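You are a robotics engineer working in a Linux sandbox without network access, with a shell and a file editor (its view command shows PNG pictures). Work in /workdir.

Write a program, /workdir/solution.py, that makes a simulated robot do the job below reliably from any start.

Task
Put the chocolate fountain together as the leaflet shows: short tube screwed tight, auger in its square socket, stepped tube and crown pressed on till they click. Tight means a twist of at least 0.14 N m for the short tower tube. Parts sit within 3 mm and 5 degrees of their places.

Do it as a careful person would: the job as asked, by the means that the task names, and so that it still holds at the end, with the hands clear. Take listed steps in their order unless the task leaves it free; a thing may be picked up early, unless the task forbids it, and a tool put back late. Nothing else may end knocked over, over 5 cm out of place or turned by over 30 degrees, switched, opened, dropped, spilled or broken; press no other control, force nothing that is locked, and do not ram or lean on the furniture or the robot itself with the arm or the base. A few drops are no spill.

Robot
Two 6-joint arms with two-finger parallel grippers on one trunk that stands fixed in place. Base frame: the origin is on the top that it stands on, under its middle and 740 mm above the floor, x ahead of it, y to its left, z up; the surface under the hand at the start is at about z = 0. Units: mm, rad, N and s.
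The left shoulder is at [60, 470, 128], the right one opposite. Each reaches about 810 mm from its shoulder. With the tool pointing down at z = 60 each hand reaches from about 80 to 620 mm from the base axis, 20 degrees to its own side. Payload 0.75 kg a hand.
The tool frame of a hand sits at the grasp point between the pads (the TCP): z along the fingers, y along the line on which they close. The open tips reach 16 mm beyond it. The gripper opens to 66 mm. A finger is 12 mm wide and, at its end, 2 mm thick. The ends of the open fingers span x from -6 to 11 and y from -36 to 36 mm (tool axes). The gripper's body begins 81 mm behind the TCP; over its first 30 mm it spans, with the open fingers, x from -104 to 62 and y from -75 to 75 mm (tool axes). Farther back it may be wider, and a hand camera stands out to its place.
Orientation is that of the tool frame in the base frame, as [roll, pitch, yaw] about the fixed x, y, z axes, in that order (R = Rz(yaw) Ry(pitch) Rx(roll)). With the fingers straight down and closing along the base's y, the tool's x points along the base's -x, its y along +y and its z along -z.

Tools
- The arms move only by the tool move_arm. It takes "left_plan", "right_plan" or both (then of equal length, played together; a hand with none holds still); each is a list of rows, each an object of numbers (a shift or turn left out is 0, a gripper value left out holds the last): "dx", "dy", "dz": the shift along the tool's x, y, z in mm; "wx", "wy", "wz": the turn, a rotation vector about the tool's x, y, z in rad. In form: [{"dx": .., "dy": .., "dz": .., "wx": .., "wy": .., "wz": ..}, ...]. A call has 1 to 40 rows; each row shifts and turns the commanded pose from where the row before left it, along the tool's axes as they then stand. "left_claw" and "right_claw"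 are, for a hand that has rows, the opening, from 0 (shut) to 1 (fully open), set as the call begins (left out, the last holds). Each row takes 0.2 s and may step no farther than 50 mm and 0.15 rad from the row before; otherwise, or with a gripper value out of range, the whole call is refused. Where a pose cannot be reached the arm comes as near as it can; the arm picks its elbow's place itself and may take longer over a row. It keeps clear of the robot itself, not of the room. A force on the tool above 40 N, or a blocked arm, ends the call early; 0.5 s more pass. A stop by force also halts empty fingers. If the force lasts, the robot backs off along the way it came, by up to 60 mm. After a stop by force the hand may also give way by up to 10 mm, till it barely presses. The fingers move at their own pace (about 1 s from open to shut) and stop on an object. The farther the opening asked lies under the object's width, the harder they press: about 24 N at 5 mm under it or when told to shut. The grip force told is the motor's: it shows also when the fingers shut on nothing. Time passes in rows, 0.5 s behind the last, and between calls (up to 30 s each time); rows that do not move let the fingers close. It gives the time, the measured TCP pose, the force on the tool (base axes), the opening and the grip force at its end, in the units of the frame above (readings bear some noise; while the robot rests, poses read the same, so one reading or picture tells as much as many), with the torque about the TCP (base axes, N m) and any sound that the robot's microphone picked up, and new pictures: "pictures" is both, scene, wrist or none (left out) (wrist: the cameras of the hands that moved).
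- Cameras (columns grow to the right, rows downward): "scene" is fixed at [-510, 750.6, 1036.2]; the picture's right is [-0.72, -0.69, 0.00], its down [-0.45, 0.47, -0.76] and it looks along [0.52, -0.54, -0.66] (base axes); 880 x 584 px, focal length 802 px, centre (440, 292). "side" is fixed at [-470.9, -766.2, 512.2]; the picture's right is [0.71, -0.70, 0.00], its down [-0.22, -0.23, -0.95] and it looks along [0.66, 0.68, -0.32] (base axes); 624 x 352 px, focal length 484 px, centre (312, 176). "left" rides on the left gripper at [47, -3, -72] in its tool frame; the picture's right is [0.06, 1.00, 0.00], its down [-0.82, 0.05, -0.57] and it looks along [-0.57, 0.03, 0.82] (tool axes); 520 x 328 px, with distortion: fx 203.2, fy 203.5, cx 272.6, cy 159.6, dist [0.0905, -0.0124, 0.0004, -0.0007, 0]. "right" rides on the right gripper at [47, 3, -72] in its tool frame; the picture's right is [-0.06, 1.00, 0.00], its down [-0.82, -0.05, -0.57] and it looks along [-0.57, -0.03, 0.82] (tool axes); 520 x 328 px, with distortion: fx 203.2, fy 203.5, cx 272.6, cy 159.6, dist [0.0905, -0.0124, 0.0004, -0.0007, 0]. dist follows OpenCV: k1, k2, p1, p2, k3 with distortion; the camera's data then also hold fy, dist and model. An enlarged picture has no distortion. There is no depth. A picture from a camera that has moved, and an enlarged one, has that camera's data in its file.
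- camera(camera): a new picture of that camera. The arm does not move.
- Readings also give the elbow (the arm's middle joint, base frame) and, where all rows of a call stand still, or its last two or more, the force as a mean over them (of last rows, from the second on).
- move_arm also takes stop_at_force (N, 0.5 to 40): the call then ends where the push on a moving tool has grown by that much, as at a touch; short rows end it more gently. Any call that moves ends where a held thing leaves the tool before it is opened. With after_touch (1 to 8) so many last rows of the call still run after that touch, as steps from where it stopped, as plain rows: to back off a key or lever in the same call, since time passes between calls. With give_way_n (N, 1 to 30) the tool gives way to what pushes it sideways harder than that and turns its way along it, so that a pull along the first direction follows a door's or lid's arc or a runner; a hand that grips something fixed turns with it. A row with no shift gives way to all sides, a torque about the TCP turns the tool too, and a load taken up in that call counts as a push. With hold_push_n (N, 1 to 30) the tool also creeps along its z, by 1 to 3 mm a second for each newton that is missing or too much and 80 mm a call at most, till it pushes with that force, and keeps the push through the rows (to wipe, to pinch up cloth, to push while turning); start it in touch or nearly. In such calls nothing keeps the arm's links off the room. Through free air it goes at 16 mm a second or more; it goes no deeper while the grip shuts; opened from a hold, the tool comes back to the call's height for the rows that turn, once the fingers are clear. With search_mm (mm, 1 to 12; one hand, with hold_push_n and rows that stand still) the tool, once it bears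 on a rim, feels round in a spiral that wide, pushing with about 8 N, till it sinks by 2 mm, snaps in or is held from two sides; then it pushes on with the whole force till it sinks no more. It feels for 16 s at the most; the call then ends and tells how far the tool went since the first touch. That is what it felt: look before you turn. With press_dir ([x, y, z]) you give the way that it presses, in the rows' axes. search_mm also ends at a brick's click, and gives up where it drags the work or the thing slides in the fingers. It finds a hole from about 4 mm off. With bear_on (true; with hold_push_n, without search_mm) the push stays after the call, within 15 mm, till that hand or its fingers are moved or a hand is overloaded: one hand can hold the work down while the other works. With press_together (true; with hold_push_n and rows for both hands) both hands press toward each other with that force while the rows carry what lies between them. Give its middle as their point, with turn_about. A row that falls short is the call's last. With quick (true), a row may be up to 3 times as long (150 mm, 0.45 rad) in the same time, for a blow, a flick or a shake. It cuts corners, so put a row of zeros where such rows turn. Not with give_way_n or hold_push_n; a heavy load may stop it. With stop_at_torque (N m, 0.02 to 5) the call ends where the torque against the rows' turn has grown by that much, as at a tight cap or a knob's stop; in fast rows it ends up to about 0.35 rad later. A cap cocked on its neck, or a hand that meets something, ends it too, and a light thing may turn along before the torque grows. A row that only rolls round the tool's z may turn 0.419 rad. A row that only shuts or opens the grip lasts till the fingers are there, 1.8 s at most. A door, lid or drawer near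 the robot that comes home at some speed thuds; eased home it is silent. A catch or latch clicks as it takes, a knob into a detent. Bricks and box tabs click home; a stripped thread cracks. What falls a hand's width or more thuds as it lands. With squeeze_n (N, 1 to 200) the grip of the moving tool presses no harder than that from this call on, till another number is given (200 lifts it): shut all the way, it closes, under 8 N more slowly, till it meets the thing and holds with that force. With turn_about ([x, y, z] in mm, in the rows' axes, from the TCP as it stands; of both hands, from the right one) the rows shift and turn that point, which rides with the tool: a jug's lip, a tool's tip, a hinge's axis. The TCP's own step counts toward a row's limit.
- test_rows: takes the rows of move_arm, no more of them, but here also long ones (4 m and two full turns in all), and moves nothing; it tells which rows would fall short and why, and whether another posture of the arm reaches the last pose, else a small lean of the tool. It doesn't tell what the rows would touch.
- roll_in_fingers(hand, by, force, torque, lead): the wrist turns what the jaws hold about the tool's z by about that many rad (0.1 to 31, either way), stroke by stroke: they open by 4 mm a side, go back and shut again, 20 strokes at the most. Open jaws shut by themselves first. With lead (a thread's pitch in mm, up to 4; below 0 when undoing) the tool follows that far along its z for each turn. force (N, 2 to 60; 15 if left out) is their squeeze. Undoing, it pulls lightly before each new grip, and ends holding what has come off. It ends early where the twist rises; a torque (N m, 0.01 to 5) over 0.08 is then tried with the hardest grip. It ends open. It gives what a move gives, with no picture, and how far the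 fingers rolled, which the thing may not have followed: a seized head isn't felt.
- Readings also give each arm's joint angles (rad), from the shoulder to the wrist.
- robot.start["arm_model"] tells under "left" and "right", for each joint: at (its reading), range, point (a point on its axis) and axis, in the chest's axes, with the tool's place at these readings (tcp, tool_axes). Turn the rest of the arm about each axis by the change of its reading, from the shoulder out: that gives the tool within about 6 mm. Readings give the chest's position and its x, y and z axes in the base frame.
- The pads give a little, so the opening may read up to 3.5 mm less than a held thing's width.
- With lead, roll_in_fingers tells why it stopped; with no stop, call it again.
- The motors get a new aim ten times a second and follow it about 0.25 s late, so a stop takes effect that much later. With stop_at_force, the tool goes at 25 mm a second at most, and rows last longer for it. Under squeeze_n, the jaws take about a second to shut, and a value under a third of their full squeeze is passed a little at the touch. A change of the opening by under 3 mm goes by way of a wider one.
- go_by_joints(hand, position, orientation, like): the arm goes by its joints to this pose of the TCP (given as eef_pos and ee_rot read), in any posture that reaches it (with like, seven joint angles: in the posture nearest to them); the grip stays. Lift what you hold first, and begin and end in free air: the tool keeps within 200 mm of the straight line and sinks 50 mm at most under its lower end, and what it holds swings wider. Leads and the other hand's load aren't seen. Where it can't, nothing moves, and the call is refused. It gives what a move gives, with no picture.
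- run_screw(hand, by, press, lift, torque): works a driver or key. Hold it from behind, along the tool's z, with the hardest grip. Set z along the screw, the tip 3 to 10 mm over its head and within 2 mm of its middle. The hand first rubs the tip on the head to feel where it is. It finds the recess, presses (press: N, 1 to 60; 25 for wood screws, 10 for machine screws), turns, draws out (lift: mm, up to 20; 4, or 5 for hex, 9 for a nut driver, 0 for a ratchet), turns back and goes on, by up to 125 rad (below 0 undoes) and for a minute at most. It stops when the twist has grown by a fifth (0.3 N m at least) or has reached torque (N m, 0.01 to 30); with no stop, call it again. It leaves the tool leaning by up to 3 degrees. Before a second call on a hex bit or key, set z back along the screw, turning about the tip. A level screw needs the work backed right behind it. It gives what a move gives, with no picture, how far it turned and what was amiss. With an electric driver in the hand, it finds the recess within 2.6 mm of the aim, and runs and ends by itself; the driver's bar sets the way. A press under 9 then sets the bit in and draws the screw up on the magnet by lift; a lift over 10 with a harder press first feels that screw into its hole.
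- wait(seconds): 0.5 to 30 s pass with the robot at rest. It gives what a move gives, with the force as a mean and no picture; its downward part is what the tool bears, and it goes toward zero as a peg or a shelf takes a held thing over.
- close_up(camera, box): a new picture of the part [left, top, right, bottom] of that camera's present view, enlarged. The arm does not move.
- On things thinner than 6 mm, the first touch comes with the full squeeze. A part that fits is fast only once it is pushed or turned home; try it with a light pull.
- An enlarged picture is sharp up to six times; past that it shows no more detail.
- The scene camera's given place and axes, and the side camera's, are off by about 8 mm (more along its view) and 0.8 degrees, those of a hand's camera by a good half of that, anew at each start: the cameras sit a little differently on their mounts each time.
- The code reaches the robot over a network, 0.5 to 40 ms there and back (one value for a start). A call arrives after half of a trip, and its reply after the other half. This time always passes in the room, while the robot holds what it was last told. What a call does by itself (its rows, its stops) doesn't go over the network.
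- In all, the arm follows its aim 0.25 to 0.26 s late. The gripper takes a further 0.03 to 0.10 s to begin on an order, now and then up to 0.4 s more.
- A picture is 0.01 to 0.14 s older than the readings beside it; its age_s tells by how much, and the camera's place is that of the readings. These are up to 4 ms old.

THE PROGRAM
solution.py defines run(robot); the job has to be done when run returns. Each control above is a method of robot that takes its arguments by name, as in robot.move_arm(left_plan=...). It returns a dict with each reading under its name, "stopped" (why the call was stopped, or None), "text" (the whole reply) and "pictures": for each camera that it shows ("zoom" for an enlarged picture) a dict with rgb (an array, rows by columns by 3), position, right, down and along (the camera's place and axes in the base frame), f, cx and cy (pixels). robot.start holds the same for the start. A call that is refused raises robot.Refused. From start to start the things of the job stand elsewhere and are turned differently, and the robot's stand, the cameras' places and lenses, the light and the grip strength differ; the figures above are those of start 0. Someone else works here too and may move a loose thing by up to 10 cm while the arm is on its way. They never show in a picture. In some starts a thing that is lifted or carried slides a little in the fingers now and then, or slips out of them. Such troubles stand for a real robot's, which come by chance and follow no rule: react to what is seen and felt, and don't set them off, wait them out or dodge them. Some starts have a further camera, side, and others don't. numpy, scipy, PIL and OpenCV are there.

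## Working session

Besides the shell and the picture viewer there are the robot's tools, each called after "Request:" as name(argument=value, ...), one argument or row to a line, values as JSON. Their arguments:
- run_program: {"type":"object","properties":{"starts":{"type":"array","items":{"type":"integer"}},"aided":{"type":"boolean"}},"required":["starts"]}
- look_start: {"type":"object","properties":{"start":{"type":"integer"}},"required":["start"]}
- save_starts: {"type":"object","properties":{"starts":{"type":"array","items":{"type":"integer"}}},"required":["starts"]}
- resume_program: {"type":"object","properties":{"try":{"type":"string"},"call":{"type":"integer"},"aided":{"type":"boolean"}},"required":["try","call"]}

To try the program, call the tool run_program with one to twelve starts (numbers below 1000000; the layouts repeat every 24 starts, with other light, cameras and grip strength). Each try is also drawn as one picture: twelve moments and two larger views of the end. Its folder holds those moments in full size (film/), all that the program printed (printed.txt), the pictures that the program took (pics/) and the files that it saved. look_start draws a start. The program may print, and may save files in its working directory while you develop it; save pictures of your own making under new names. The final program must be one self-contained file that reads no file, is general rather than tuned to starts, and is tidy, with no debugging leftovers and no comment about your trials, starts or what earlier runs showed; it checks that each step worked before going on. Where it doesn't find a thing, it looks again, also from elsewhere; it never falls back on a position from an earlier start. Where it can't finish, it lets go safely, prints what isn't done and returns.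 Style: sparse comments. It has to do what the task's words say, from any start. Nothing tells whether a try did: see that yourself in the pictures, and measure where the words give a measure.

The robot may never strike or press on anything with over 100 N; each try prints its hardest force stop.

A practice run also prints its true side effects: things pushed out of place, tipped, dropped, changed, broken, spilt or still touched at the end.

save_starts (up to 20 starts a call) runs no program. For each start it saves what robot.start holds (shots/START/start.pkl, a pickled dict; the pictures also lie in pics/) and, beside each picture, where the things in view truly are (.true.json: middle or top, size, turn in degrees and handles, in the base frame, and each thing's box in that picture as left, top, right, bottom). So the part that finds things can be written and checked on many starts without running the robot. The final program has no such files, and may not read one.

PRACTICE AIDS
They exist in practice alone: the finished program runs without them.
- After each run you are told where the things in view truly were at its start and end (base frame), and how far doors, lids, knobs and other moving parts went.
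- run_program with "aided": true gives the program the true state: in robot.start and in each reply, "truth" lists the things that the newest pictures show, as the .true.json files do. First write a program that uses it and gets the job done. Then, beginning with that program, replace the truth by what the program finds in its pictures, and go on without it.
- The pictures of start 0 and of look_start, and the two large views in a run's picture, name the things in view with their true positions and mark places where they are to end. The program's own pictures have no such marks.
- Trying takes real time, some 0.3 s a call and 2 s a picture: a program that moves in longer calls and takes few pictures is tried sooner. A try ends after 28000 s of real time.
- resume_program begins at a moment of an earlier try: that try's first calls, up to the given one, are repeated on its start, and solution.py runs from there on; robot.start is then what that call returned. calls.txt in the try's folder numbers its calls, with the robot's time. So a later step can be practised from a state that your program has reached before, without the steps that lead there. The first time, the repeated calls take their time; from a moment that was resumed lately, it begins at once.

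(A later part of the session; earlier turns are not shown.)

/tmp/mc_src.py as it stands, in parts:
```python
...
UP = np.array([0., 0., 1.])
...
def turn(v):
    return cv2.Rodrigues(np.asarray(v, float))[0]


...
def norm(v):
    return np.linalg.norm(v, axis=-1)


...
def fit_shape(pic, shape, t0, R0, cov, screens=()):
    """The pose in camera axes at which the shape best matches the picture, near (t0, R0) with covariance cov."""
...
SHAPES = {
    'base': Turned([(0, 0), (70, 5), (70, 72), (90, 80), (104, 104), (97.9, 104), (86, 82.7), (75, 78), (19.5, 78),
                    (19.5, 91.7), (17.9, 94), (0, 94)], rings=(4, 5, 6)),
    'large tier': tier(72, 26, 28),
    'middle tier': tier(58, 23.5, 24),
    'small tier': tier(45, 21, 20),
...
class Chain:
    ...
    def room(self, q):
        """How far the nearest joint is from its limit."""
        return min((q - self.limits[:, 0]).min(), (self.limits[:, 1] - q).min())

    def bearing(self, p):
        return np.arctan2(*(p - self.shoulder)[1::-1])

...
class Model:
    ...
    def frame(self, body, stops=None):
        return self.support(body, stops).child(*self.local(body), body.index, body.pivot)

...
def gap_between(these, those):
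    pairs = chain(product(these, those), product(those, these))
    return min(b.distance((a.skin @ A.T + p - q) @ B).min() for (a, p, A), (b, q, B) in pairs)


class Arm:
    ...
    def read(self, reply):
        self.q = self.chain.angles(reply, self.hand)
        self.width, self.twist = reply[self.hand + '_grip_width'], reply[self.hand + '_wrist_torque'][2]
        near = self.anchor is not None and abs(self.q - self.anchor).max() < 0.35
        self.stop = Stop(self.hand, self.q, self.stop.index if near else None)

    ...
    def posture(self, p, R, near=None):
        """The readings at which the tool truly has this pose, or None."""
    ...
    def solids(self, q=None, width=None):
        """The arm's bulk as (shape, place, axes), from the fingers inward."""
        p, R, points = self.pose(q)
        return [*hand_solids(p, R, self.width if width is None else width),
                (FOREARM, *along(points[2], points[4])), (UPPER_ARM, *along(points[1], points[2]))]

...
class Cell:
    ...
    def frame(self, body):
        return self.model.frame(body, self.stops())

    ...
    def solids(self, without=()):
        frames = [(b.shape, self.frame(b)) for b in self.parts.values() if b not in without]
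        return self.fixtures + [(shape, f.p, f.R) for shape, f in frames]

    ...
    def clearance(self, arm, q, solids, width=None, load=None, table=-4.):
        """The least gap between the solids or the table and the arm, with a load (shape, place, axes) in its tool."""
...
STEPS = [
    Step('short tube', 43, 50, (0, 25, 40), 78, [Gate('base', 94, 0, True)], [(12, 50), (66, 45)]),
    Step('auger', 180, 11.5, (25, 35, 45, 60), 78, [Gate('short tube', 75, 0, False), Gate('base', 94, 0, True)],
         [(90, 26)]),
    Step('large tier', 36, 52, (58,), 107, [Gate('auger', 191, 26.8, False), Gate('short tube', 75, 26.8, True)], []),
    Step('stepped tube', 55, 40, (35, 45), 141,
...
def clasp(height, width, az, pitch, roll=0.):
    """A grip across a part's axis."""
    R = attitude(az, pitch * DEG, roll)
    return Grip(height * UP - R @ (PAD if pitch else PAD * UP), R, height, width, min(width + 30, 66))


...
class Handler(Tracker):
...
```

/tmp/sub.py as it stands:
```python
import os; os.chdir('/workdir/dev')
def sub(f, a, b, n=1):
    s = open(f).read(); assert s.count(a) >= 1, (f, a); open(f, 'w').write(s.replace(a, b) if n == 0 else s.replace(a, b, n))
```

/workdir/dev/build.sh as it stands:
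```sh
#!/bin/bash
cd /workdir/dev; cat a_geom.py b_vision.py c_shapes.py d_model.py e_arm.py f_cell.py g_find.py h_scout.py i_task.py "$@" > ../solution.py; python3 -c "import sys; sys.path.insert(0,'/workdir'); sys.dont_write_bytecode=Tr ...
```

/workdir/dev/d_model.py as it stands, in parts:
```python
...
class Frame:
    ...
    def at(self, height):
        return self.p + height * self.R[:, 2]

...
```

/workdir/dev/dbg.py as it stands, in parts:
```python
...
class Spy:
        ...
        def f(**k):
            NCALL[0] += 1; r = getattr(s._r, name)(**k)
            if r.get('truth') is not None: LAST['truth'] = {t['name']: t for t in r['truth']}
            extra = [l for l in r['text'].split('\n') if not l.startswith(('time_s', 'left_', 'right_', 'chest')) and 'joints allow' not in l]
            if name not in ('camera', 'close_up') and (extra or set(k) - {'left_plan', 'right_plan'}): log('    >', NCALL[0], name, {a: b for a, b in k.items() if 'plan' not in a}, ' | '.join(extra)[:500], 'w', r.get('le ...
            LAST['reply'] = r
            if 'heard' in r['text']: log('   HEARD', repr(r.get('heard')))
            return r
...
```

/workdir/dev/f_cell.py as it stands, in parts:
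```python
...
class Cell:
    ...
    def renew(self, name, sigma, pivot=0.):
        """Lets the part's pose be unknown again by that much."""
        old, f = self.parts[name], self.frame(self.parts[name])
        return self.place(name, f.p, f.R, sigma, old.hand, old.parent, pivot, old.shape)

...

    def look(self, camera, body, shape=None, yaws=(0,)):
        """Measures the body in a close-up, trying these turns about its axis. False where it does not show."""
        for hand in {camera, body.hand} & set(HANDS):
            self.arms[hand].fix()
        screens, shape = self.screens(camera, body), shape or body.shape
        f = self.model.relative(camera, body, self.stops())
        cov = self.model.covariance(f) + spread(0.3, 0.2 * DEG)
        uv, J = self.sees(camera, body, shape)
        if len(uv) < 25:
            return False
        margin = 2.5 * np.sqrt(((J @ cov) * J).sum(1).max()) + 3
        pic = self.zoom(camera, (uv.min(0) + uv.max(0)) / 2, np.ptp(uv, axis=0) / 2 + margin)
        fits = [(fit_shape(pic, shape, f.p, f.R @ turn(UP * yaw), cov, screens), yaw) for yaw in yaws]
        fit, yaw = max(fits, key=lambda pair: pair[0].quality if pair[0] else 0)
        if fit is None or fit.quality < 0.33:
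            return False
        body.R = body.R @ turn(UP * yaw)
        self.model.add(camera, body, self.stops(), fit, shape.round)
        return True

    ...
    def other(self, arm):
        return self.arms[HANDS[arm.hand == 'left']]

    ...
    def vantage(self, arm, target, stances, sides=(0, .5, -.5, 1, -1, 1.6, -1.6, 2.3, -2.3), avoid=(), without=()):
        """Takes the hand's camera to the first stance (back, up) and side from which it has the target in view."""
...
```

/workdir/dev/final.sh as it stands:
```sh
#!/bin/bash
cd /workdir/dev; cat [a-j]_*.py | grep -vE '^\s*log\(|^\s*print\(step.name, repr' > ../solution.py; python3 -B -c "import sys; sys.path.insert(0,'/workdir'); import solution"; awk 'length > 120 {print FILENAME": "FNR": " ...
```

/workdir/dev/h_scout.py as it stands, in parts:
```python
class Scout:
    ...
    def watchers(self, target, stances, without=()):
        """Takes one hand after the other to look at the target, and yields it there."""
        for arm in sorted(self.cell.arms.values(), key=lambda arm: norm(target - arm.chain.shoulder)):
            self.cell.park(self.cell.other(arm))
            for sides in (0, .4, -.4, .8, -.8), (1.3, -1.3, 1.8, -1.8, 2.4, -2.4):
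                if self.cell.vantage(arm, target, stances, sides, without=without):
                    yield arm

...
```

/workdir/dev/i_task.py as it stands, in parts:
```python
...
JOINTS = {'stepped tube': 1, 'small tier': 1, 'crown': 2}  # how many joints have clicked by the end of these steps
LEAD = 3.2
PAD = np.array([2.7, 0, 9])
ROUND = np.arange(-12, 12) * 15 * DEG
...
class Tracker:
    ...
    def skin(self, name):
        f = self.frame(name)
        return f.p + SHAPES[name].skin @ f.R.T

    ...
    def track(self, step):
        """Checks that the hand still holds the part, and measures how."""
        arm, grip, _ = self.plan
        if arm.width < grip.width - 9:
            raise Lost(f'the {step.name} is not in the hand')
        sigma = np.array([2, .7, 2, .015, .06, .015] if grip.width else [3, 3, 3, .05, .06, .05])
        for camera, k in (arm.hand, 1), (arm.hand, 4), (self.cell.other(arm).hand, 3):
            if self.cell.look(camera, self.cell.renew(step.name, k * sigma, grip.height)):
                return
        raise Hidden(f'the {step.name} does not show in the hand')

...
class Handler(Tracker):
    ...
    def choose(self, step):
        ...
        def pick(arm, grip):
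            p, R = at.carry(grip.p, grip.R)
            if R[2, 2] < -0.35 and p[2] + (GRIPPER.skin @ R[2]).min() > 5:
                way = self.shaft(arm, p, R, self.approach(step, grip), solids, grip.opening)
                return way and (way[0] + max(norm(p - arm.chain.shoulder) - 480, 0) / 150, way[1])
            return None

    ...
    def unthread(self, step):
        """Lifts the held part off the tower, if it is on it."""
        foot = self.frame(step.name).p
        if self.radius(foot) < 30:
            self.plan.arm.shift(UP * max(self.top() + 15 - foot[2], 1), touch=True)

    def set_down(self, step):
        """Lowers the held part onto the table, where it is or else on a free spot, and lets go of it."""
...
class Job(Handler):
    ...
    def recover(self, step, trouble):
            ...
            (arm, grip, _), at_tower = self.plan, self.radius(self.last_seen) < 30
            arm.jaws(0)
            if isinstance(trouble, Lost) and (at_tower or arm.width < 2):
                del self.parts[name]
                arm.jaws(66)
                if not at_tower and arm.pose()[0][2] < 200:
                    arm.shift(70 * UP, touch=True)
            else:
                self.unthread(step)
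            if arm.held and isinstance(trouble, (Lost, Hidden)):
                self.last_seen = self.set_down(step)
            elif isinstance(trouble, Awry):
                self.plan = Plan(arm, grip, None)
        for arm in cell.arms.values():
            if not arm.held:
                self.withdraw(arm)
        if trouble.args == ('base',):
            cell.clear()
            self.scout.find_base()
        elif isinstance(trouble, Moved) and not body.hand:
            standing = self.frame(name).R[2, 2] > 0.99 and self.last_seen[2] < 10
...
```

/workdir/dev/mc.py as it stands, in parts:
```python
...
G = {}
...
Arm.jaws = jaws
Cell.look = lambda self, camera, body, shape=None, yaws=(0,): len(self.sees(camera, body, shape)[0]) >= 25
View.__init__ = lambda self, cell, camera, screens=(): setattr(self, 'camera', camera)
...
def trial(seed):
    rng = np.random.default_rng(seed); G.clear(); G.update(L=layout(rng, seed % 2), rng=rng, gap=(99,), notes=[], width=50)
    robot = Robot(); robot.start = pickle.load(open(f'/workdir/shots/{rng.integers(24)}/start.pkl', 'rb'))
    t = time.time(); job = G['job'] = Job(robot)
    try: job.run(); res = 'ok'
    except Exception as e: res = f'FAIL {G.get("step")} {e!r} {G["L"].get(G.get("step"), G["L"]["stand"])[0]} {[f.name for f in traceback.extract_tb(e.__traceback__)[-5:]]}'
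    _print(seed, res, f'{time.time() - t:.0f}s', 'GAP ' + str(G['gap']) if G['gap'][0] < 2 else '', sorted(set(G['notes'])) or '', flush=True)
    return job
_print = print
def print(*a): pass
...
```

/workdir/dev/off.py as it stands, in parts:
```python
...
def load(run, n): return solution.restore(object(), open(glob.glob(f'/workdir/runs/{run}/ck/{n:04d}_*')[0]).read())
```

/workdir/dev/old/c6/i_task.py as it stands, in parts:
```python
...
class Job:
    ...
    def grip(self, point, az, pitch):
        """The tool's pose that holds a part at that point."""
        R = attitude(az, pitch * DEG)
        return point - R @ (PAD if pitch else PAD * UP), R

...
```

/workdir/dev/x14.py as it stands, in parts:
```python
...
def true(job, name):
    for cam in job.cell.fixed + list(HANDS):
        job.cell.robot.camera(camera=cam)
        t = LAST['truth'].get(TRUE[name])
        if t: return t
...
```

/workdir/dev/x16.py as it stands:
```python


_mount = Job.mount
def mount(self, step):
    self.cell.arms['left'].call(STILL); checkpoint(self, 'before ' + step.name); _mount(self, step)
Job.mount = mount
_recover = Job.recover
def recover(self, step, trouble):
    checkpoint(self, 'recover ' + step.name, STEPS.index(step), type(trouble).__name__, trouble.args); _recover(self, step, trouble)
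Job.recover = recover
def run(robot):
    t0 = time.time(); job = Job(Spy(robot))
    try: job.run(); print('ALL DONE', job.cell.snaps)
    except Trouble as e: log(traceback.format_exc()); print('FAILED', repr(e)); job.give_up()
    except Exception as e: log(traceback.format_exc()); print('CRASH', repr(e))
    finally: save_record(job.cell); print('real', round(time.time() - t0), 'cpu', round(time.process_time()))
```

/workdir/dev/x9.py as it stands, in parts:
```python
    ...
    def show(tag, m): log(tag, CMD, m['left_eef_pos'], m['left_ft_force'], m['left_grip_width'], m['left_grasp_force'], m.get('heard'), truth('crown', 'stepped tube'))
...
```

```bash
cd /workdir; sed -n 328,467p runs/033_start38/log.txt | cut -c1-200 | grep -v "not in view"
```

```text
gate Gate(part='auger', high=163, low=0, tight=False) 0 [-0.12  0.49  3.25] -> [ 0.85  1.24 -8.15]
  m298 t=487 left 5 -> [302.3   1.9 224.2] err [-1.8  0.2 -1.5] rot 0.2 F [2.1, -4.2, 2.8] w 38.4 
  look 299 left stepped tube* d=120 q=0.61 n=193 moved [-0.02  0.    0.04] 0.0deg chi 0 | true [298.0, 1.0, 217.0] tilt 0 off [ 6.  -1.8  0.1]
  look 300 right stepped tube* d=254 q=0.62 n=342 moved [-0.33 -0.11 -0.03] 0.2deg chi 1 | true [298.0, 1.0, 217.0] tilt 0 off [ 6.  -1.8  0. ]
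  look 301 right short tube d=305 q=0.65 n=409 moved [-0.52  0.01 -0.29] 0.1deg chi 2 | true [300.0, 0.0, 116.0] tilt 0 off [ 6.  -1.3 -0.3]
  look 302 left short tube d=191 q=0.44 n=252 moved [ 0.5   0.26 -0.11] 0.3deg chi 3 | true [300.0, 0.0, 116.0] tilt 0 off [ 6.1 -1.3 -0.2]
  m303 t=492 left 1 -> [303.    1.6 221.7] err [-1.6  0.3  1.3] rot 0.3 F [-4.7, 5.8, -1.9] w 38.4 
  m304 t=493 left 1 -> [303.8   1.6 220.7] err [-1.   0.1  0.3] rot 0.1 F [-5.0, 6.0, -1.9] w 38.4 
  m305 t=494 left 1 -> [305.1   1.6 220.8] err [0.2 0.2 0.4] rot 0.1 F [-6.8, 9.8, -4.1] w 38.4 
  m306 t=496 left 5 -> [306.4  -0.9 215.2] err [ 1.4 -2.4  6.8] rot 0.7 F [0.5, -3.3, 8.3] w 38.4 
  look 307 left stepped tube* d=120 q=0.57 n=194 moved [-0.31 -0.44 -1.88] 1.8deg chi 0 | true [302.0, -2.0, 209.0] tilt 1 off [ 5.9 -1.6 -0.7]
gate Gate(part='short tube', high=75, low=0, tight=True) 0 [0.16 0.15 4.38] -> [ 0.58 -1.56 -0.98]
  m308 t=498 left 1 -> [305.    0.9 220.5] err [ 0.5 -0.5 -1.6] rot 0.4 F [7.4, -10.8, 0.5] w 38.4 
  look 309 left stepped tube* d=118 q=0.60 n=195 moved [-0.07 -0.03 -0.14] 0.2deg chi 0 | true [301.0, -1.0, 214.0] tilt 1 off [ 5.7 -0.9 -0.3]
  look 310 right stepped tube* d=256 q=0.60 n=344 moved [-0.17  0.38  0.01] 0.1deg chi 2 | true [301.0, -1.0, 214.0] tilt 1 off [ 5.8 -0.9 -0.1]
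  look 311 right short tube d=304 q=0.63 n=384 moved [ 0.07  0.25 -0.04] 0.1deg chi 2 | true [300.0, 0.0, 116.0] tilt 0 off [ 6.1 -1.3 -0.2]
  look 312 left short tube d=185 q=0.39 n=243 moved [-0.16 -0.25 -0.13] 0.2deg chi 4 | true [300.0, 0.0, 116.0] tilt 0 off [ 6.1 -1.2 -0.2]
  m313 t=502 left 1 -> [304.3   0.1 219.7] err [-0.1 -1.4 -0.3] rot 0.1 F [5.1, -11.5, 1.5] w 38.4 
  m314 t=503 left 1 -> [304.5   0.5 219.2] err [ 0.1 -1.  -0.2] rot 0.2 F [3.9, -11.4, 1.6] w 38.4 
  m315 t=504 left 1 -> [305.5   1.4 218.3] err [ 0.9 -0.1 -0.5] rot 0.1 F [5.6, -11.9, 1.8] w 38.4 
  m316 t=505 left 1 -> [306.    2.  217.3] err [ 1.5  0.5 -0.7] rot 0.3 F [6.6, -10.3, -0.1] w 38.4 
  m317 t=506 left 1 -> [305.4   1.9 217.2] err [1.  0.6 0.2] rot 0.1 F [4.3, -5.5, 2.0] w 38.4 
  m318 t=507 left 1 -> [304.8   1.6 217.2] err [0.6 0.3 0.3] rot 0.1 F [3.1, -5.5, 1.6] w 38.4 
  m319 t=508 left 1 -> [304.7   1.6 217. ] err [0.5 0.3 0. ] rot 0.0 F [4.2, -5.1, 1.9] w 38.4 
  m320 t=510 left 4 -> [305.3   0.2 214.2] err [ 0.8 -1.2  6.2] rot 0.9 F [2.8, -3.5, 8.1] w 38.4 
  look 321 left stepped tube* d=118 q=0.58 n=191 moved [-0.17 -0.59 -1.76] 2.0deg chi 0 | true [301.0, -2.0, 208.0] tilt 1 off [ 6.1 -0.8 -0.5]
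gate Gate(part='short tube', high=75, low=0, tight=True) 1 [0.52 0.35 0.95] -> [ 0.37 -0.38 -1.75]
  m322 t=512 left 1 -> [304.4   2.1 222.6] err [0.2 0.3 0.7] rot 0.1 F [6.8, -11.3, 2.0] w 38.4 
  look 323 right base d=362 q=0.75 n=324 moved [-0.1  -0.04 -0.11] 0.0deg chi 0 | true [300.0, 0.0, 52.0] tilt 0 off [ 5.9 -1.3  0.2]
  look 324 left base d=258 q=0.78 n=100 moved [ 0.08 -0.13  0.01] 0.1deg chi 0 | true [300.0, 0.0, 52.0] tilt 0 off [ 5.9 -1.2  0.1]
  look 325 left stepped tube* d=117 q=0.57 n=191 moved [-0.    0.   -0.01] 0.0deg chi 0 | true [300.0, 0.0, 216.0] tilt 0 off [ 6.3 -1.   0. ]
  look 326 right stepped tube* d=255 q=0.61 n=345 moved [0.1  0.27 0.02] 0.1deg chi 1 | true [300.0, 0.0, 216.0] tilt 0 off [ 6.3 -0.9  0.2]
  look 327 right short tube d=304 q=0.63 n=410 moved [ 0.11  0.19 -0.17] 0.0deg chi 0 | true [300.0, 0.0, 116.0] tilt 0 off [ 6.1 -1.3 -0.2]
  look 328 left short tube d=185 q=0.43 n=206 moved [-0.08 -0.07  0.17] 0.1deg chi 1 | true [300.0, 0.0, 116.0] tilt 0 off [ 6.1 -1.3 -0.2]
  m329 t=518 left 1 -> [304.    1.8 221.7] err [-0.3  0.1  1.9] rot 0.2 F [1.9, -1.3, 2.3] w 38.4 
  m330 t=520 left 6 -> [304.3   0.9 214. ] err [ 0.3 -1.   6.2] rot 0.7 F [2.3, -3.2, 9.5] w 38.4 
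  look 331 left stepped tube* d=117 q=0.56 n=192 moved [-0.19 -0.55 -1.5 ] 1.9deg chi 0 | true [300.0, -1.0, 207.0] tilt 1 off [ 6.4 -1.5  0.4]
gate Gate(part='short tube', high=75, low=0, tight=True) 2 [-0.17 -0.15  5.87] -> [-0.45 -0.51 -1.92]
  m332 t=522 left 1 -> [303.8   3.3 219.6] err [-0.2  1.2 -2.3] rot 0.4 F [4.6, -6.2, -2.2] w 38.4 
  look 333 right base d=362 q=0.75 n=323 moved [ 0.01 -0.22  0.  ] 0.1deg chi 0 | true [300.0, 0.0, 52.0] tilt 0 off [ 5.8 -1.4  0.1]
  look 334 left base d=254 q=0.77 n=98 moved [0.7  0.25 0.24] 0.1deg chi 6 | true [300.0, 0.0, 52.0] tilt 0 off [ 6.1 -1.2  0.1]
  look 335 left stepped tube* d=116 q=0.58 n=192 moved [-0.03  0.    0.03] 0.0deg chi 0 | true [299.0, 1.0, 213.0] tilt 0 off [ 7.  -1.1  0. ]
  look 336 right stepped tube* d=257 q=0.60 n=344 moved [ 0.67  0.51 -0.21] 0.1deg chi 4 | true [299.0, 1.0, 214.0] tilt 0 off [ 6.6 -0.8 -0.6]
  look 337 right short tube d=304 q=0.63 n=390 moved [ 0.15 -0.01 -0.2 ] 0.1deg chi 1 | true [300.0, 0.0, 116.0] tilt 0 off [ 6.2 -1.3 -0.3]
  look 338 left short tube d=182 q=0.42 n=188 moved [ 0.37 -0.73  0.4 ] 0.2deg chi 11 | true [300.0, 0.0, 116.0] tilt 0 off [ 6.4 -1.1 -0.5]
  m339 t=530 left 1 -> [303.6   2.  222.1] err [-1.  -0.1  2.9] rot 0.3 F [-2.5, -0.3, 1.2] w 38.4 
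  m340 t=532 left 6 -> [304.6   0.5 213.9] err [ 0.7 -1.5  6.8] rot 1.2 F [0.3, -2.1, 9.5] w 38.1 
  look 341 left stepped tube* d=115 q=0.52 n=190 moved [ 0.18 -0.57 -1.93] 2.5deg chi 0 | true [301.0, -2.0, 208.0] tilt 1 off [ 5.9 -1.1 -0.3]
gate Gate(part='short tube', high=75, low=0, tight=True) 3 [-0.56 -0.15  6.93] -> [ 0.06 -0.98 -1.27]
  m342 t=535 left 1 -> [302.9   3.  219.4] err [-1.2  0.4 -1.8] rot 0.5 F [5.5, -12.0, 1.5] w 38.1 
  look 343 right base d=362 q=0.76 n=324 moved [-0.   -0.01 -0.3 ] 0.0deg chi 0 | true [300.0, 0.0, 52.0] tilt 0 off [ 6.1 -1.4 -0.1]
  look 344 left base d=251 q=0.79 n=90 moved [-0.54  0.04 -0.06] 0.0deg chi 2 | true [300.0, 0.0, 52.0] tilt 0 off [ 5.9 -1.6  0. ]
  look 345 left stepped tube* d=114 q=0.52 n=189 moved [0.09 0.01 0.1 ] 0.1deg chi 0 | true [299.0, 1.0, 213.0] tilt 0 off [ 6.3 -1.7  0.2]
  look 346 right stepped tube* d=256 q=0.57 n=347 moved [-0.34  0.17  0.56] 0.1deg chi 6 | true [299.0, 1.0, 213.0] tilt 0 off [ 6.5 -1.7  0.3]
  look 347 right short tube d=304 q=0.66 n=384 moved [-0.    0.09 -0.06] 0.0deg chi 0 | true [300.0, 0.0, 116.0] tilt 0 off [ 6.1 -1.5 -0.3]
  look 348 left short tube d=179 q=0.46 n=176 moved [-0.42 -0.09 -0.06] 0.3deg chi 12 | true [300.0, 0.0, 116.0] tilt 0 off [ 5.9 -1.6 -0.3]
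  m349 t=543 left 1 -> [303.4   3.3 219.1] err [-0.   1.1 -0.3] rot 0.2 F [-2.9, 8.4, -2.0] w 38.1 
  m350 t=544 left 1 -> [303.5   2.5 218. ] err [ 0.2  0.9 -0.8] rot 0.0 F [-2.9, 8.9, -1.8] w 38.1 
  m351 t=544 left 1 -> [303.7   2.  217.5] err [ 0.5  0.4 -0.2] rot 0.1 F [-3.0, 8.3, -2.7] w 38.1 
  m352 t=545 left 1 -> [303.1   1.7 217.4] err [-0.   0.1  0.2] rot 0.1 F [-0.3, 4.8, -2.4] w 38.1 
  m353 t=547 left 5 -> [304.    0.1 213.9] err [ 0.8 -1.6  6.6] rot 0.7 F [1.6, -1.7, 9.1] w 38.1 
  look 354 left stepped tube* d=114 q=0.55 n=190 moved [ 0.04 -0.39 -2.63] 2.7deg chi 0 | true [300.0, -3.0, 208.0] tilt 2 off [ 6.4 -0.9 -0.1]
gate Gate(part='short tube', high=75, low=0, tight=True) 4 [-0.05  0.08  2.05] -> [-0.25 -0.26 -1.29]
  m355 t=549 left 1 -> [303.2   1.9 219.7] err [-0.2 -0.6 -1.4] rot 0.2 F [5.2, -10.1, -0.4] w 38.1 
  look 356 right base d=361 q=0.75 n=324 moved [-0.11 -0.02  0.29] 0.1deg chi 0 | true [300.0, 0.0, 52.0] tilt 0 off [ 6.1 -1.5  0.1]
  look 357 left stepped tube* d=112 q=0.55 n=190 moved [-0.05  0.02  0.02] 0.0deg chi 0 | true [299.0, -1.0, 214.0] tilt 0 off [ 6.7 -1.2 -0.2]
  look 358 right stepped tube* d=255 q=0.57 n=348 moved [-0.   -0.04  0.32] 0.1deg chi 1 | true [299.0, -1.0, 214.0] tilt 0 off [ 6.7 -1.2 -0.2]
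  look 359 right short tube d=304 q=0.64 n=386 moved [-0.    0.03 -0.14] 0.0deg chi 0 | true [300.0, 0.0, 116.0] tilt 0 off [ 6.2 -1.5 -0.3]
  look 360 left short tube d=176 q=0.47 n=135 moved [-0.3   0.09  0.15] 0.1deg chi 1 | true [300.0, 0.0, 116.0] tilt 0 off [ 6.1 -1.7 -0.2]
  m361 t=556 left 1 -> [303.    2.1 220.4] err [-0.6 -0.3  1.2] rot 0.1 F [1.8, -6.2, -0.7] w 38.1 
  m362 t=557 left 1 -> [303.2   2.4 218.9] err [-0.6  0.2 -0.3] rot 0.1 F [-0.8, 1.5, 2.2] w 38.1 
  m363 t=558 left 1 -> [303.2   2.  216.5] err [-0.6 -0.3 -2.1] rot 0.3 F [-6.4, 8.2, -4.5] w 38.1 
  m364 t=559 left 1 -> [304.    1.  217.8] err [-0.1 -1.2  1.6] rot 0.5 F [-2.0, 0.0, 1.9] w 38.1 
  m365 t=560 left 1 -> [303.7   1.8 215.9] err [-0.1 -0.8 -1.6] rot 0.3 F [4.6, -11.5, 0.3] w 38.1 
  m366 t=561 left 1 -> [304.8   3.1 217.3] err [ 0.8  0.6 -2.9] rot 0.7 F [1.8, 0.7, -7.3] w 38.1 
  m367 t=562 left 1 -> [304.5   2.7 217.8] err [0.6 0.8 0.8] rot 0.3 F [-2.3, 8.8, -3.7] w 38.1 
  m368 t=563 left 5 -> [305.1   1.  214.7] err [ 1.  -1.2  7.5] rot 0.9 F [0.7, 0.1, 7.3] w 38.1 
  look 369 left stepped tube* d=112 q=0.55 n=158 moved [ 0.09 -0.1  -1.09] 1.2deg chi 0 | true [302.0, -2.0, 209.0] tilt 1 off [ 5.8 -1.3 -0.1]
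gate Gate(part='short tube', high=75, low=0, tight=True) 5 [0.93 0.92 2.57] -> [ 1.63 -0.88 -0.37]
  m370 t=565 left 1 -> [303.2   3.3 219.3] err [-0.3  0.7 -1.7] rot 0.6 F [1.9, -7.0, -3.2] w 38.1 
  look 371 right base d=361 q=0.75 n=324 moved [ 0.17 -0.16  0.18] 0.1deg chi 0 | true [300.0, 0.0, 52.0] tilt 0 off [ 5.9 -1.6  0.2]
  look 372 left stepped tube* d=111 q=0.58 n=158 moved [ 0.03 -0.01 -0.01] 0.1deg chi 0 | true [300.0, 0.0, 214.0] tilt 0 off [ 5.9 -1.  -0.4]
  look 373 right stepped tube* d=256 q=0.57 n=355 moved [-0.3   0.33 -0.05] 0.1deg chi 4 | true [300.0, 0.0, 214.0] tilt 0 off [ 6.  -1.  -0.3]
  look 374 right short tube d=303 q=0.64 n=391 moved [ 0.02 -0.02 -0.05] 0.0deg chi 0 | true [300.0, 0.0, 116.0] tilt 0 off [ 6.1 -1.6 -0.2]
  look 375 left short tube d=175 q=0.48 n=124 moved [-0.01 -0.73 -0.19] 0.2deg chi 12 | true [300.0, 0.0, 116.0] tilt 0 off [ 6.1 -1.4 -0.5]
  m376 t=572 left 1 -> [302.2   2.  220.7] err [-1.1 -1.1  2. ] rot 0.5 F [2.6, -10.4, 1.1] w 38.1 
  m377 t=573 left 1 -> [303.5   3.6 217.7] err [-0.6 -0.1 -0.7] rot 0.2 F [2.8, -8.3, 1.4] w 38.1 
  m378 t=574 left 1 -> [303.8   3.7 217.7] err [-0.4  0.   0.3] rot 0.1 F [-0.8, 0.6, 0.0] w 38.1 
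  m379 t=576 left 5 -> [304.2   3.5 212.7] err [ 0.2 -0.2  6. ] rot 0.6 F [-1.0, 0.3, 5.9] w 38.1 
  look 380 left stepped tube* d=111 q=0.56 n=158 moved [-0.1  -0.11 -0.14] 0.1deg chi 0 | true [301.0, 0.0, 207.0] tilt 1 off [ 5.8 -1.1 -0. ]
gate Gate(part='short tube', high=75, low=0, tight=True) 6 [-0.32  0.09  2.95] -> [ 0.4  -0.42 -2.02]
  m381 t=578 left 1 -> [303.8   4.4 220.3] err [ 0.4  1.3 -0.6] rot 0.1 F [3.0, -4.8, -3.1] w 38.1 
  look 382 right base d=362 q=0.74 n=327 moved [ 0.02  0.15 -0.04] 0.1deg chi 0 | true [300.0, 0.0, 52.0] tilt 0 off [ 6.  -1.4 -0. ]
  look 383 left stepped tube* d=111 q=0.57 n=192 moved [0.1  0.07 0.53] 0.6deg chi 0 | true [300.0, 1.0, 216.0] tilt 1 off [ 6.5 -1.1 -1.6]
  look 384 right stepped tube* d=256 q=0.58 n=352 moved [-0.49  1.38 -0.6 ] 0.3deg chi 1 | true [300.0, 1.0, 216.0] tilt 1 off [ 6.6 -1.3 -0.3]
  look 385 right short tube d=304 q=0.62 n=411 moved [-0.01  0.16 -0.18] 0.0deg chi 0 | true [300.0, 0.0, 116.0] tilt 0 off [ 6.1 -1.4 -0.4]
  look 386 left short tube d=176 q=0.48 n=113 moved [ 0.34 -0.62 -0.31] 0.1deg chi 1 | true [300.0, 0.0, 116.0] tilt 0 off [ 6.1 -1.2 -0.6]
  m387 t=585 left 1 -> [304.    4.3 220.4] err [0.3 0.9 1.7] rot 0.4 F [-3.4, 6.4, -1.3] w 38.1 
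  m388 t=586 left 1 -> [304.8   4.  219. ] err [1.  1.2 0.3] rot 0.2 F [-1.8, 8.6, -2.2] w 38.1 
  m389 t=587 left 1 -> [304.8   3.3 218.6] err [ 1.2  0.7 -0.1] rot 0.1 F [-1.9, 6.4, -1.4] w 38.1 
  m390 t=588 left 1 -> [304.    2.6 218.9] err [ 0.3 -0.   0.6] rot 0.1 F [1.1, 1.4, -1.7] w 38.1 
  m391 t=590 left 5 -> [304.3   0.8 214.8] err [ 0.5 -1.9  8.1] rot 0.9 F [1.2, -1.8, 9.0] w 38.1 
  look 392 left stepped tube* d=111 q=0.56 n=156 moved [ 0.22 -0.13 -2.23] 2.5deg chi 0 | true [301.0, -2.0, 208.0] tilt 1 off [ 6.1 -1.9  1.2]
gate Gate(part='short tube', high=75, low=0, tight=True) 7 [ 0.32 -0.17  4.21] -> [ 0.56 -1.74  0.34]
TROUBLE Trouble('the stepped tube does not go onto the short tube') stepped tube: [301.0, -2.0, 208.0] turn -78.0 tilt 1 base: [300.0, 0.0, 52.0] turn -90.0 tilt 0
CHECKPOINT 392 recover stepped tube
    > 393 move_arm {'left_claw': 0.0}  w 38.1 65.7
  m394 t=595 left 9 -> [303.7   0.3 342.8] err [-0.7 -0.8 -1.3] rot 0.4 F [-5.8, 11.1, -9.1] w 38.1 
  m395 t=596 right 1 -> [ 243.4 -120.3  283.5] err [-0.7 -2.5  3.7] rot 0.8 F [1.7, -0.1, -6.3] w 65.7 
  look 396 right base d=371 q=0.76 n=287 moved [ 0.12 -0.37 -0.48] 0.1deg chi 1 | true [300.0, 0.0, 52.0] tilt 0 off [ 5.6 -1.8 -0.2]
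  m397 t=599 left 1 -> [303.8   2.4 343.4] err [-0.3 -1.7 -1.8] rot 0.5 F [5.0, -11.8, 5.5] w 38.1 
  look 398 left stepped tube* d=110 q=0.59 n=156 moved [0.13 0.07 0.69] 0.8deg chi 0 | true [300.0, -1.0, 338.0] tilt 0 off [ 6.6 -1.4 -0.1]
  look 399 right base d=372 q=0.77 n=283 moved [-0.22 -0.06  0.18] 0.0deg chi 0 | true [300.0, 0.0, 52.0] tilt 0 off [ 5.9 -1.8 -0.2]
  m400 t=603 left 1 -> [305.    4.2 339.9] err [0.5 0.2 0.3] rot 0.5 F [7.0, -11.4, 5.4] w 38.1 
  look 401 left stepped tube* d=110 q=0.56 n=156 moved [ 0.02 -0.01 -0.03] 0.0deg chi 0 | true [302.0, 1.0, 334.0] tilt 1 off [ 5.8 -1.4  0.3]
  look 402 right stepped tube* d=225 q=0.54 n=143 moved [-0.36 -0.44  0.47] 0.0deg chi 0 | true [302.0, 1.0, 334.0] tilt 1 off [ 6.1 -1.4 -0.2]
  look 403 right auger d=315 q=0.54 n=394 moved [-0.2  -0.63  0.19] 0.1deg chi 2 | true [300.0, 0.0, 174.0] tilt 0 off [ 6.9 -1.4 -1.5]
  m404 t=608 left 1 -> [303.7   3.1 332.9] err [-0.9 -0.5 -0.4] rot 0.5 F [4.4, -11.9, 5.1] w 38.1 
  m405 t=609 left 1 -> [304.7   2.9 331.5] err [-0.3 -0.9 -1.1] rot 0.4 F [4.4, -7.7, 4.4] w 38.1 
  m406 t=611 left 5 -> [304.7   3.4 321.3] err [ 0.  0. -0.] rot 0.4 F [6.7, -11.3, 5.1] w 38.1 
gate Gate(part='auger', high=191, low=0, tight=False) 0 [ 0.12 -0.88  2.2 ] -> [-0.14 -0.08 -8.06]
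  m407 t=612 left 1 -> [304.3   3.4 312. ] err [-0.1 -0.1  0.7] rot 0.3 F [6.2, -10.2, 4.1] w 38.1 
  m408 t=613 left 1 -> [303.6   3.1 305.9] err [-0.8 -0.4  0.6] rot 0.4 F [4.2, -12.2, 4.0] w 38.1 
  m409 t=615 left 6 -> [305.    3.3 292.6] err [ 0.8 -0.  -0.8] rot 0.4 F [4.5, -7.2, 2.9] w 38.1 
gate Gate(part='auger', high=163, low=0, tight=False) 0 [-1.19 -0.35  4.55] -> [ 0.56 -0.11 -8.76]
  m410 t=617 left 5 -> [304.7   3.5 227.7] err [1.5 0.6 2.9] rot 0.3 F [1.8, 0.1, 3.0] w 38.1 
  look 411 left stepped tube* d=110 q=0.55 n=156 moved [-0.08  0.02 -0.02] 0.0deg chi 0 | true [301.0, 0.0, 222.0] tilt 0 off [ 6.5 -1.2  0.1]
  look 412 right stepped tube* d=261 q=0.55 n=348 moved [-0.03 -0.44 -0.07] 0.1deg chi 0 | true [301.0, 0.0, 222.0] tilt 0 off [ 6.4 -1.3 -0.3]
  look 413 right short tube d=315 q=0.65 n=451 moved [ 0.07  0.2  -0.11] 0.1deg chi 1 | true [300.0, 0.0, 116.0] tilt 0 off [ 6.1 -1.6 -0.7]
  m414 t=622 left 1 -> [303.5   3.2 219.2] err [0.1 0.1 0.7] rot 0.3 F [1.3, 0.6, 3.3] w 38.1 
  m415 t=624 left 6 -> [303.    3.7 205.7] err [-0.4  0.3 -0.8] rot 0.1 F [1.7, -0.7, 3.8] w 38.1 
  look 416 left stepped tube* d=110 q=0.56 n=155 moved [ 0.03  0.04 -0.12] 0.1deg chi 0 | true [300.0, 0.0, 200.0] tilt 0 off [ 5.8 -1.   0.1]
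gate Gate(part='short tube', high=75, low=0, tight=True) 0 [ 0.13 -0.21  4.69] -> [-0.45  0.37 -8.72]
    > 417 move_arm {} heard: snap w 38.1 65.7
   HEARD 'snap'
  m417 t=627 left 3 -> [303.7   2.8 202.5] err [ 0.3 -0.2  7.1] rot 0.9 F [-0.9, 5.6, 10.4] w 38.1 
  look 418 left stepped tube* d=110 q=0.54 n=155 moved [ 0.09 -0.02 -0.91] 1.0deg chi 0 | true [300.0, -1.0, 197.0] tilt 0 off [ 6.5 -1.  -0. ]
SEAT 7 [ 0.15 -0.22  0.26] 1 stepped tube: [300.0, -1.0, 197.0] turn -77.0 tilt 0
```

```bash
cd /workdir/dev; mkdir -p old/c9; cp [a-j]_*.py old/c9/; cat > /tmp/e1.py <<'E'
exec(open('/tmp/sub.py').read())
sub('f_cell.py','''    def look(self, camera, body, shape=None, yaws=(0,)):
        """Measures the body in a close-up, trying these turns about its axis. False where it does not show."""''',
'''    def look(self, camera, body, shape=None, yaws=(0,), lifts=(0,)):
        """Measures the body in a close-up, trying these turns about its axis and shifts along it.
        False where it does not show."""''')
sub('f_cell.py','''        fits = [(fit_shape(pic, shape, f.p, f.R @ turn(UP * yaw), cov, screens), yaw) for yaw in yaws]
        fit, yaw = max(fits, key=lambda pair: pair[0].quality if pair[0] else 0)
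        if fit is None or fit.quality < 0.33:
            return False
        body.R = body.R @ turn(UP * yaw)
''','''        fits = [(fit_shape(pic, shape, f.at(lift), f.R @ turn(UP * yaw), cov, screens), yaw, lift)
                for yaw, lift in product(yaws, lifts)]
        fit, yaw, lift = max(fits, key=lambda row: row[0].quality - 0.03 * bool(row[2]) if row[0] else -1)
        if fit is None or fit.quality < 0.33:
            return False
        body.p, body.R = body.p + lift * body.R[:, 2], body.R @ turn(UP * yaw)
''')
sub('i_task.py','''        for camera, k in (arm.hand, 1), (arm.hand, 4), (self.cell.other(arm).hand, 3):
            if self.cell.look(camera, self.cell.renew(step.name, k * sigma, grip.height)):
                return
''','''        lifts = (0, -FLIGHT, FLIGHT) if step.name == 'auger' else (0,)
        for camera, k in (arm.hand, 1), (arm.hand, 4), (self.cell.other(arm).hand, 3):
            if self.cell.look(camera, self.cell.renew(step.name, k * sigma, grip.height), lifts=lifts):
                return
''')
sub('i_task.py','''LEAD = 3.2
''','''LEAD, FLIGHT = 3.2, 20  # mm for each turn of the short tube's thread and of the auger's screw
''')
sub('h_scout.py','''                if self.cell.vantage(arm, target, stances, sides, without=without):''','''                if self.cell.vantage(arm, target, [*stances, (250, 270)], sides, without=without):''')
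sub('i_task.py','''                return way and (way[0] + max(norm(p - arm.chain.shoulder) - 480, 0) / 150, way[1])''',
'''                far, cramped = max(norm(p - arm.chain.shoulder) - 480, 0), max(100 - norm(p[:2]), 0)
                return way and (way[0] + far / 150 + cramped / 5, way[1])''')
E
python3 /tmp/e1.py; sed -n 1,75p d_model.py; grep -n "def set_down" -A34 i_task.py | tail -16
```

```text
# ---------------------------------------------------------------- the arms' geometry and the model of the scene

class Chain:
    """An arm's kinematics in the base frame."""
    JOINTS = [0, 1, 3, 4, 5, 6]

    def __init__(self, start, hand):
        m = start['arm_model'][hand]
        axes, chest = np.array(start['chest axes']).T, np.array(start['chest position'])
        self.q0, self.limits = np.array(m['at'])[self.JOINTS], np.array(m['range'])[self.JOINTS]
        self.points = np.array(m['point'])[self.JOINTS] @ axes.T + chest
        self.axes = unit(np.array(m['axis'])[self.JOINTS] @ axes.T)
        self.p0 = axes @ m['tcp'] + chest
        self.R0 = Rotation.from_matrix(axes @ np.array(m['tool_axes']).T).as_matrix()
        self.shoulder = self.points[1]
        self.limits[[2, 4], 0] = 0.3, 0.15  # keeps the elbow and the wrist from going straight

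    def forward(self, q):
        """Tool place and axes, the joints' places, and the Jacobian."""
        R, t, points, axes = EYE, np.zeros(3), np.zeros((6, 3)), np.zeros((6, 3))
        for i in range(6):
            points[i], axes[i] = R @ self.points[i] + t, R @ self.axes[i]
            R = R @ turn(self.axes[i] * (q[i] - self.q0[i]))
            t = points[i] - R @ self.points[i]
        p = R @ self.p0 + t
        return p, R @ self.R0, points, np.vstack([np.cross(axes, p - points).T, axes.T])

    def inverse(self, p, R, q):
        scale = np.array([.005] * 3 + [1.] * 3)
        for _ in range(30):
            p1, R1, _, J = self.forward(q)
            e, J = np.r_[p - p1, cv2.Rodrigues(R @ R1.T)[0][:, 0]] * scale, J * scale[:, None]
            if abs(e).max() < 3e-5:
                return q
            step = np.linalg.solve(J.T @ J + 1e-4 * np.eye(6), J.T @ e)
            q = q + step * min(1, 0.5 / abs(step).max())
        return None

    def room(self, q):
        """How far the nearest joint is from its limit."""
        return min((q - self.limits[:, 0]).min(), (self.limits[:, 1] - q).min())

    def bearing(self, p):
        return np.arctan2(*(p - self.shoulder)[1::-1])

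    def guess(self, p, R):
        """A posture with the elbow up and the wrist bent down, near the pose."""
        side, az = np.sign(self.axes[0, 2]), self.bearing(p - 200 * R[:, 2])
        across = np.cross(UP, heading(az))
        return np.array([side * az, 0, 1.3, 0, 1.1, side * np.arctan2(R[:, 0] @ across, R[:, 1] @ across)])

    def angles(self, reply, hand):
        """The joint readings, with their rounding refined by the tool's position reading."""
        q = np.array(reply[hand + '_joint angles'])[self.JOINTS]
        p, _, _, J = self.forward(q)
        return q + J[:3].T @ np.linalg.solve(J[:3] @ J[:3].T + 300 ** 2 * EYE, reply[hand + '_eef_pos'] - p)


class Frame:
    """A pose, with its Jacobian (speed of the origin, turn rate) over the model's unknowns at index."""

    def __init__(self, p, R, index=(), J=np.zeros((6, 0))):
        self.p, self.R, self.index, self.J = p, R, np.array(index, int), J

    def at(self, height):
        return self.p + height * self.R[:, 2]

    def carry(self, p, R):
        """The pose that is (p, R) in this frame."""
        return self.p + self.R @ p, self.R @ R

    def child(self, p, R, index, pivot):
        at = self.R @ p
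        J = np.hstack([self.J, np.kron(np.eye(2), self.R)])
366-            down = q is not None and arm.straight(p - 5 * UP, R, 5, q)
367-            if down and all(cell.clearance(arm, q, solids, grip.opening, load, -99) > margin for q in down[::-2]):
368-                path = cell.route(arm, q)
369-                if path:
370-                    cell.follow(arm, path)
371-                    arm.drive(down[:2], touch=True)
372-                    arm.drive(down[1:], touch=True, stop_at_force=12)
373-                    del self.parts[step.name]
374-                    arm.jaws(grip.opening)
375-                    arm.shift(40 * UP - 50 * R[:, 2], touch=True)
376-                    return spot
377-        raise Trouble(f'there is no room to set the {step.name} down')
378-
379-
380-# ---------------------------------------------------------------- the assembly
381-
```

```bash
cd /workdir/dev; cat > /tmp/e2.py <<'E'
exec(open('/tmp/sub.py').read())
sub('i_task.py','''                    self.unthread(step)
                    self.set_down(step)
        for arm''','''                    self.unthread(step)
                    self.set_down(step)
                if step.name in self.parts and self.skin(step.name)[:, 2].min() < 15:
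                    del self.parts[step.name]
        for arm''')
E
python3 /tmp/e2.py; sed -i 's/Cell.look = lambda self, camera, body, shape=None, yaws=(0,):/Cell.look = lambda self, camera, body, shape=None, yaws=(0,), lifts=(0,):/' mc.py; python3 -B mc.py '[15,69]'; ./build.sh dbg.py x16.py
```

```text
15 FAIL short tube Trouble('no grip takes the short tube to the tower') [556.  26.   0.] ['_', 'mount', 'mount', 'take', 'choose'] 74s  ["short tube: no grip takes the short tube to the tower in ['mount', 'take', 'choose']"]
69 ok 27s  
```

```bash
cd /workdir/dev; cat > /tmp/t2.py <<'E'
import sys; sys.argv=['x','[]']
exec(open('/workdir/dev/mc.py').read())
class Stop_(Exception): pass
def ch(self, step): raise Stop_
_c=Handler.choose; Handler.choose=ch
job=trial(15); cell=job.cell; step=STEPS[0]; at=job.frame('short tube'); solids=cell.solids([job.parts['short tube']])
_print(G['L']['leaflet'], [round(gap_between([(SHAPES['short tube'],at.p,at.R)],[s])) for s in solids])
for arm in cell.arms.values():
    for pitch in 0,25,40,55,70:
        out=[]
        for az in np.radians([-45,-30,-15,0,15,30,45]):
            g=clasp(43,50,arm.chain.bearing(at.p)+az,pitch); p,R=at.p+g.p,g.R
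            qs=[arm.posture(p+s*70*UP,R) for s in (0,1)]
            out.append(None if any(q is None for q in qs) else (round(min(arm.chain.room(q) for q in qs),2), round(min(cell.clearance(arm,q,solids,66) for q in qs))))
        _print(arm.hand,pitch,[o and (float(o[0]),o[1]) for o in out])
E
python3 -B /tmp/t2.py; grep -n "def leaflet" -A28 g_find.py; python3 - <<'E'
import json,glob,numpy as np
for k in range(24):
    d={t['name']:t for f in glob.glob(f'/workdir/shots/{k}/pics/*.true.json') for t in json.load(open(f))['things']}
    print(k,[(n.split()[0][:5]+n.split()[-1][:2],int(t['centre'][0]),int(t['centre'][1])) for n,t in d.items() if t['centre'][0]>440 and abs(t['centre'][1])<200 and ('fountain' in n or 'tube' in n or 'stand' in n)])
E
```

```text
15 FAIL short tube Stop_() [556.  26.   0.] ['<lambda>', '_', 'mount', 'take', 'ch'] 4s  
(array([560., 267.,   0.]), -1.7278759594743862) [485, 520, 526, 562, -11, 135, 278, 187, 328, 349, 384, 428, 445]
left 0 [None, None, None, None, None, None, None]
left 25 [None, None, None, None, None, None, None]
left 40 [(0.21, -73), (0.37, -74), (0.44, -66), (0.39, -55), (0.44, -47), (0.37, -40), (0.21, -35)]
left 55 [(0.3, -77), (0.43, -75), (0.16, -65), None, (0.16, -47), (0.43, -39), (0.3, -30)]
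left 70 [(0.27, -74), (0.4, -75), (0.23, -66), None, (0.23, -46), (0.4, -37), (0.27, -28)]
right 0 [None, None, None, None, None, None, None]
right 25 [None, None, None, None, None, None, None]
right 40 [None, None, (0.27, -20), (0.3, -17), (0.27, -11), None, None]
right 55 [(0.06, -32), (0.29, -24), (0.21, -20), None, (0.21, -8), (0.29, 1), (0.06, -1)]
right 70 [(0.11, -30), (0.29, -23), (0.19, -20), None, (0.19, -7), (0.29, 1), (0.11, -1)]
185:    def leaflet(self):
186-        """The leaflet's bulk, from the leaning plane on which its print lies; None if there is none."""
187-        P = self.points()
188-        P = P[(P[:, 2] > 15) & (P[:, 2] < 270) & (P[:, 0] > 0) & (norm(P) < 1000)]
189-        if len(P) < 40:
190-            return None
191-        a, b, c = P[RNG.integers(len(P), size=(3, 500))]
192-        N = unit(np.cross(b - a, c - a))
193-        on = (abs(N @ P.T - (N * a).sum(1)[:, None]) < 8) & (abs(abs(N[:, 2:]) - 0.45) < 0.15)
194-        P = P[on[on.sum(1).argmax()]]
195-        group = connected_components(norm(P[:, None] - P) < 60)[1]
196-        P = P[group == np.bincount(group, minlength=1).argmax()]
197-        if len(P) < 30:
198-            return None
199-        n = np.linalg.svd(P - P.mean(0), full_matrices=False)[2][2]
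200-        back = unit(-np.sign(n[2]) * n * [1, 1, 0])
201-        R = np.stack([back, np.cross(UP, back), UP], 1)
202-        x, y, z = (P @ R).T
203-        slope, foot = np.polyfit(z, x, 1)
204-        more = np.clip(440 - np.ptp(y), 20, 80)
205-        ends = (y.min() - more, y.max() + more)
206-        return (Block(np.r_[box((foot - 12, foot + 190), ends, (0,)),
207-                            box((foot + 270 * slope - 5, foot + 200), ends, (270,))]), np.zeros(3), R)
0 []
1 [('middlti', 519, -161)]
2 []
3 [('middlti', 478, -182)]
4 []
5 [('middlti', 453, -196)]
6 [('middlti', 525, -141)]
7 [('stepptu', 483, -8)]
8 []
9 [('fountle', 557, 174)]
10 [('middlti', 486, -152), ('fountle', 579, 186)]
11 [('shorttu', 462, -14)]
12 []
13 [('middlti', 466, -148)]
14 []
15 []
16 []
17 []
18 []
19 []
20 []
21 []
22 []
23 [('stepptu', 494, -82)]
```

```bash
cd /workdir/dev; ./final.sh; cp ../solution.py old/c9/solution_034.py
```

```text
2064 ../solution.py
```

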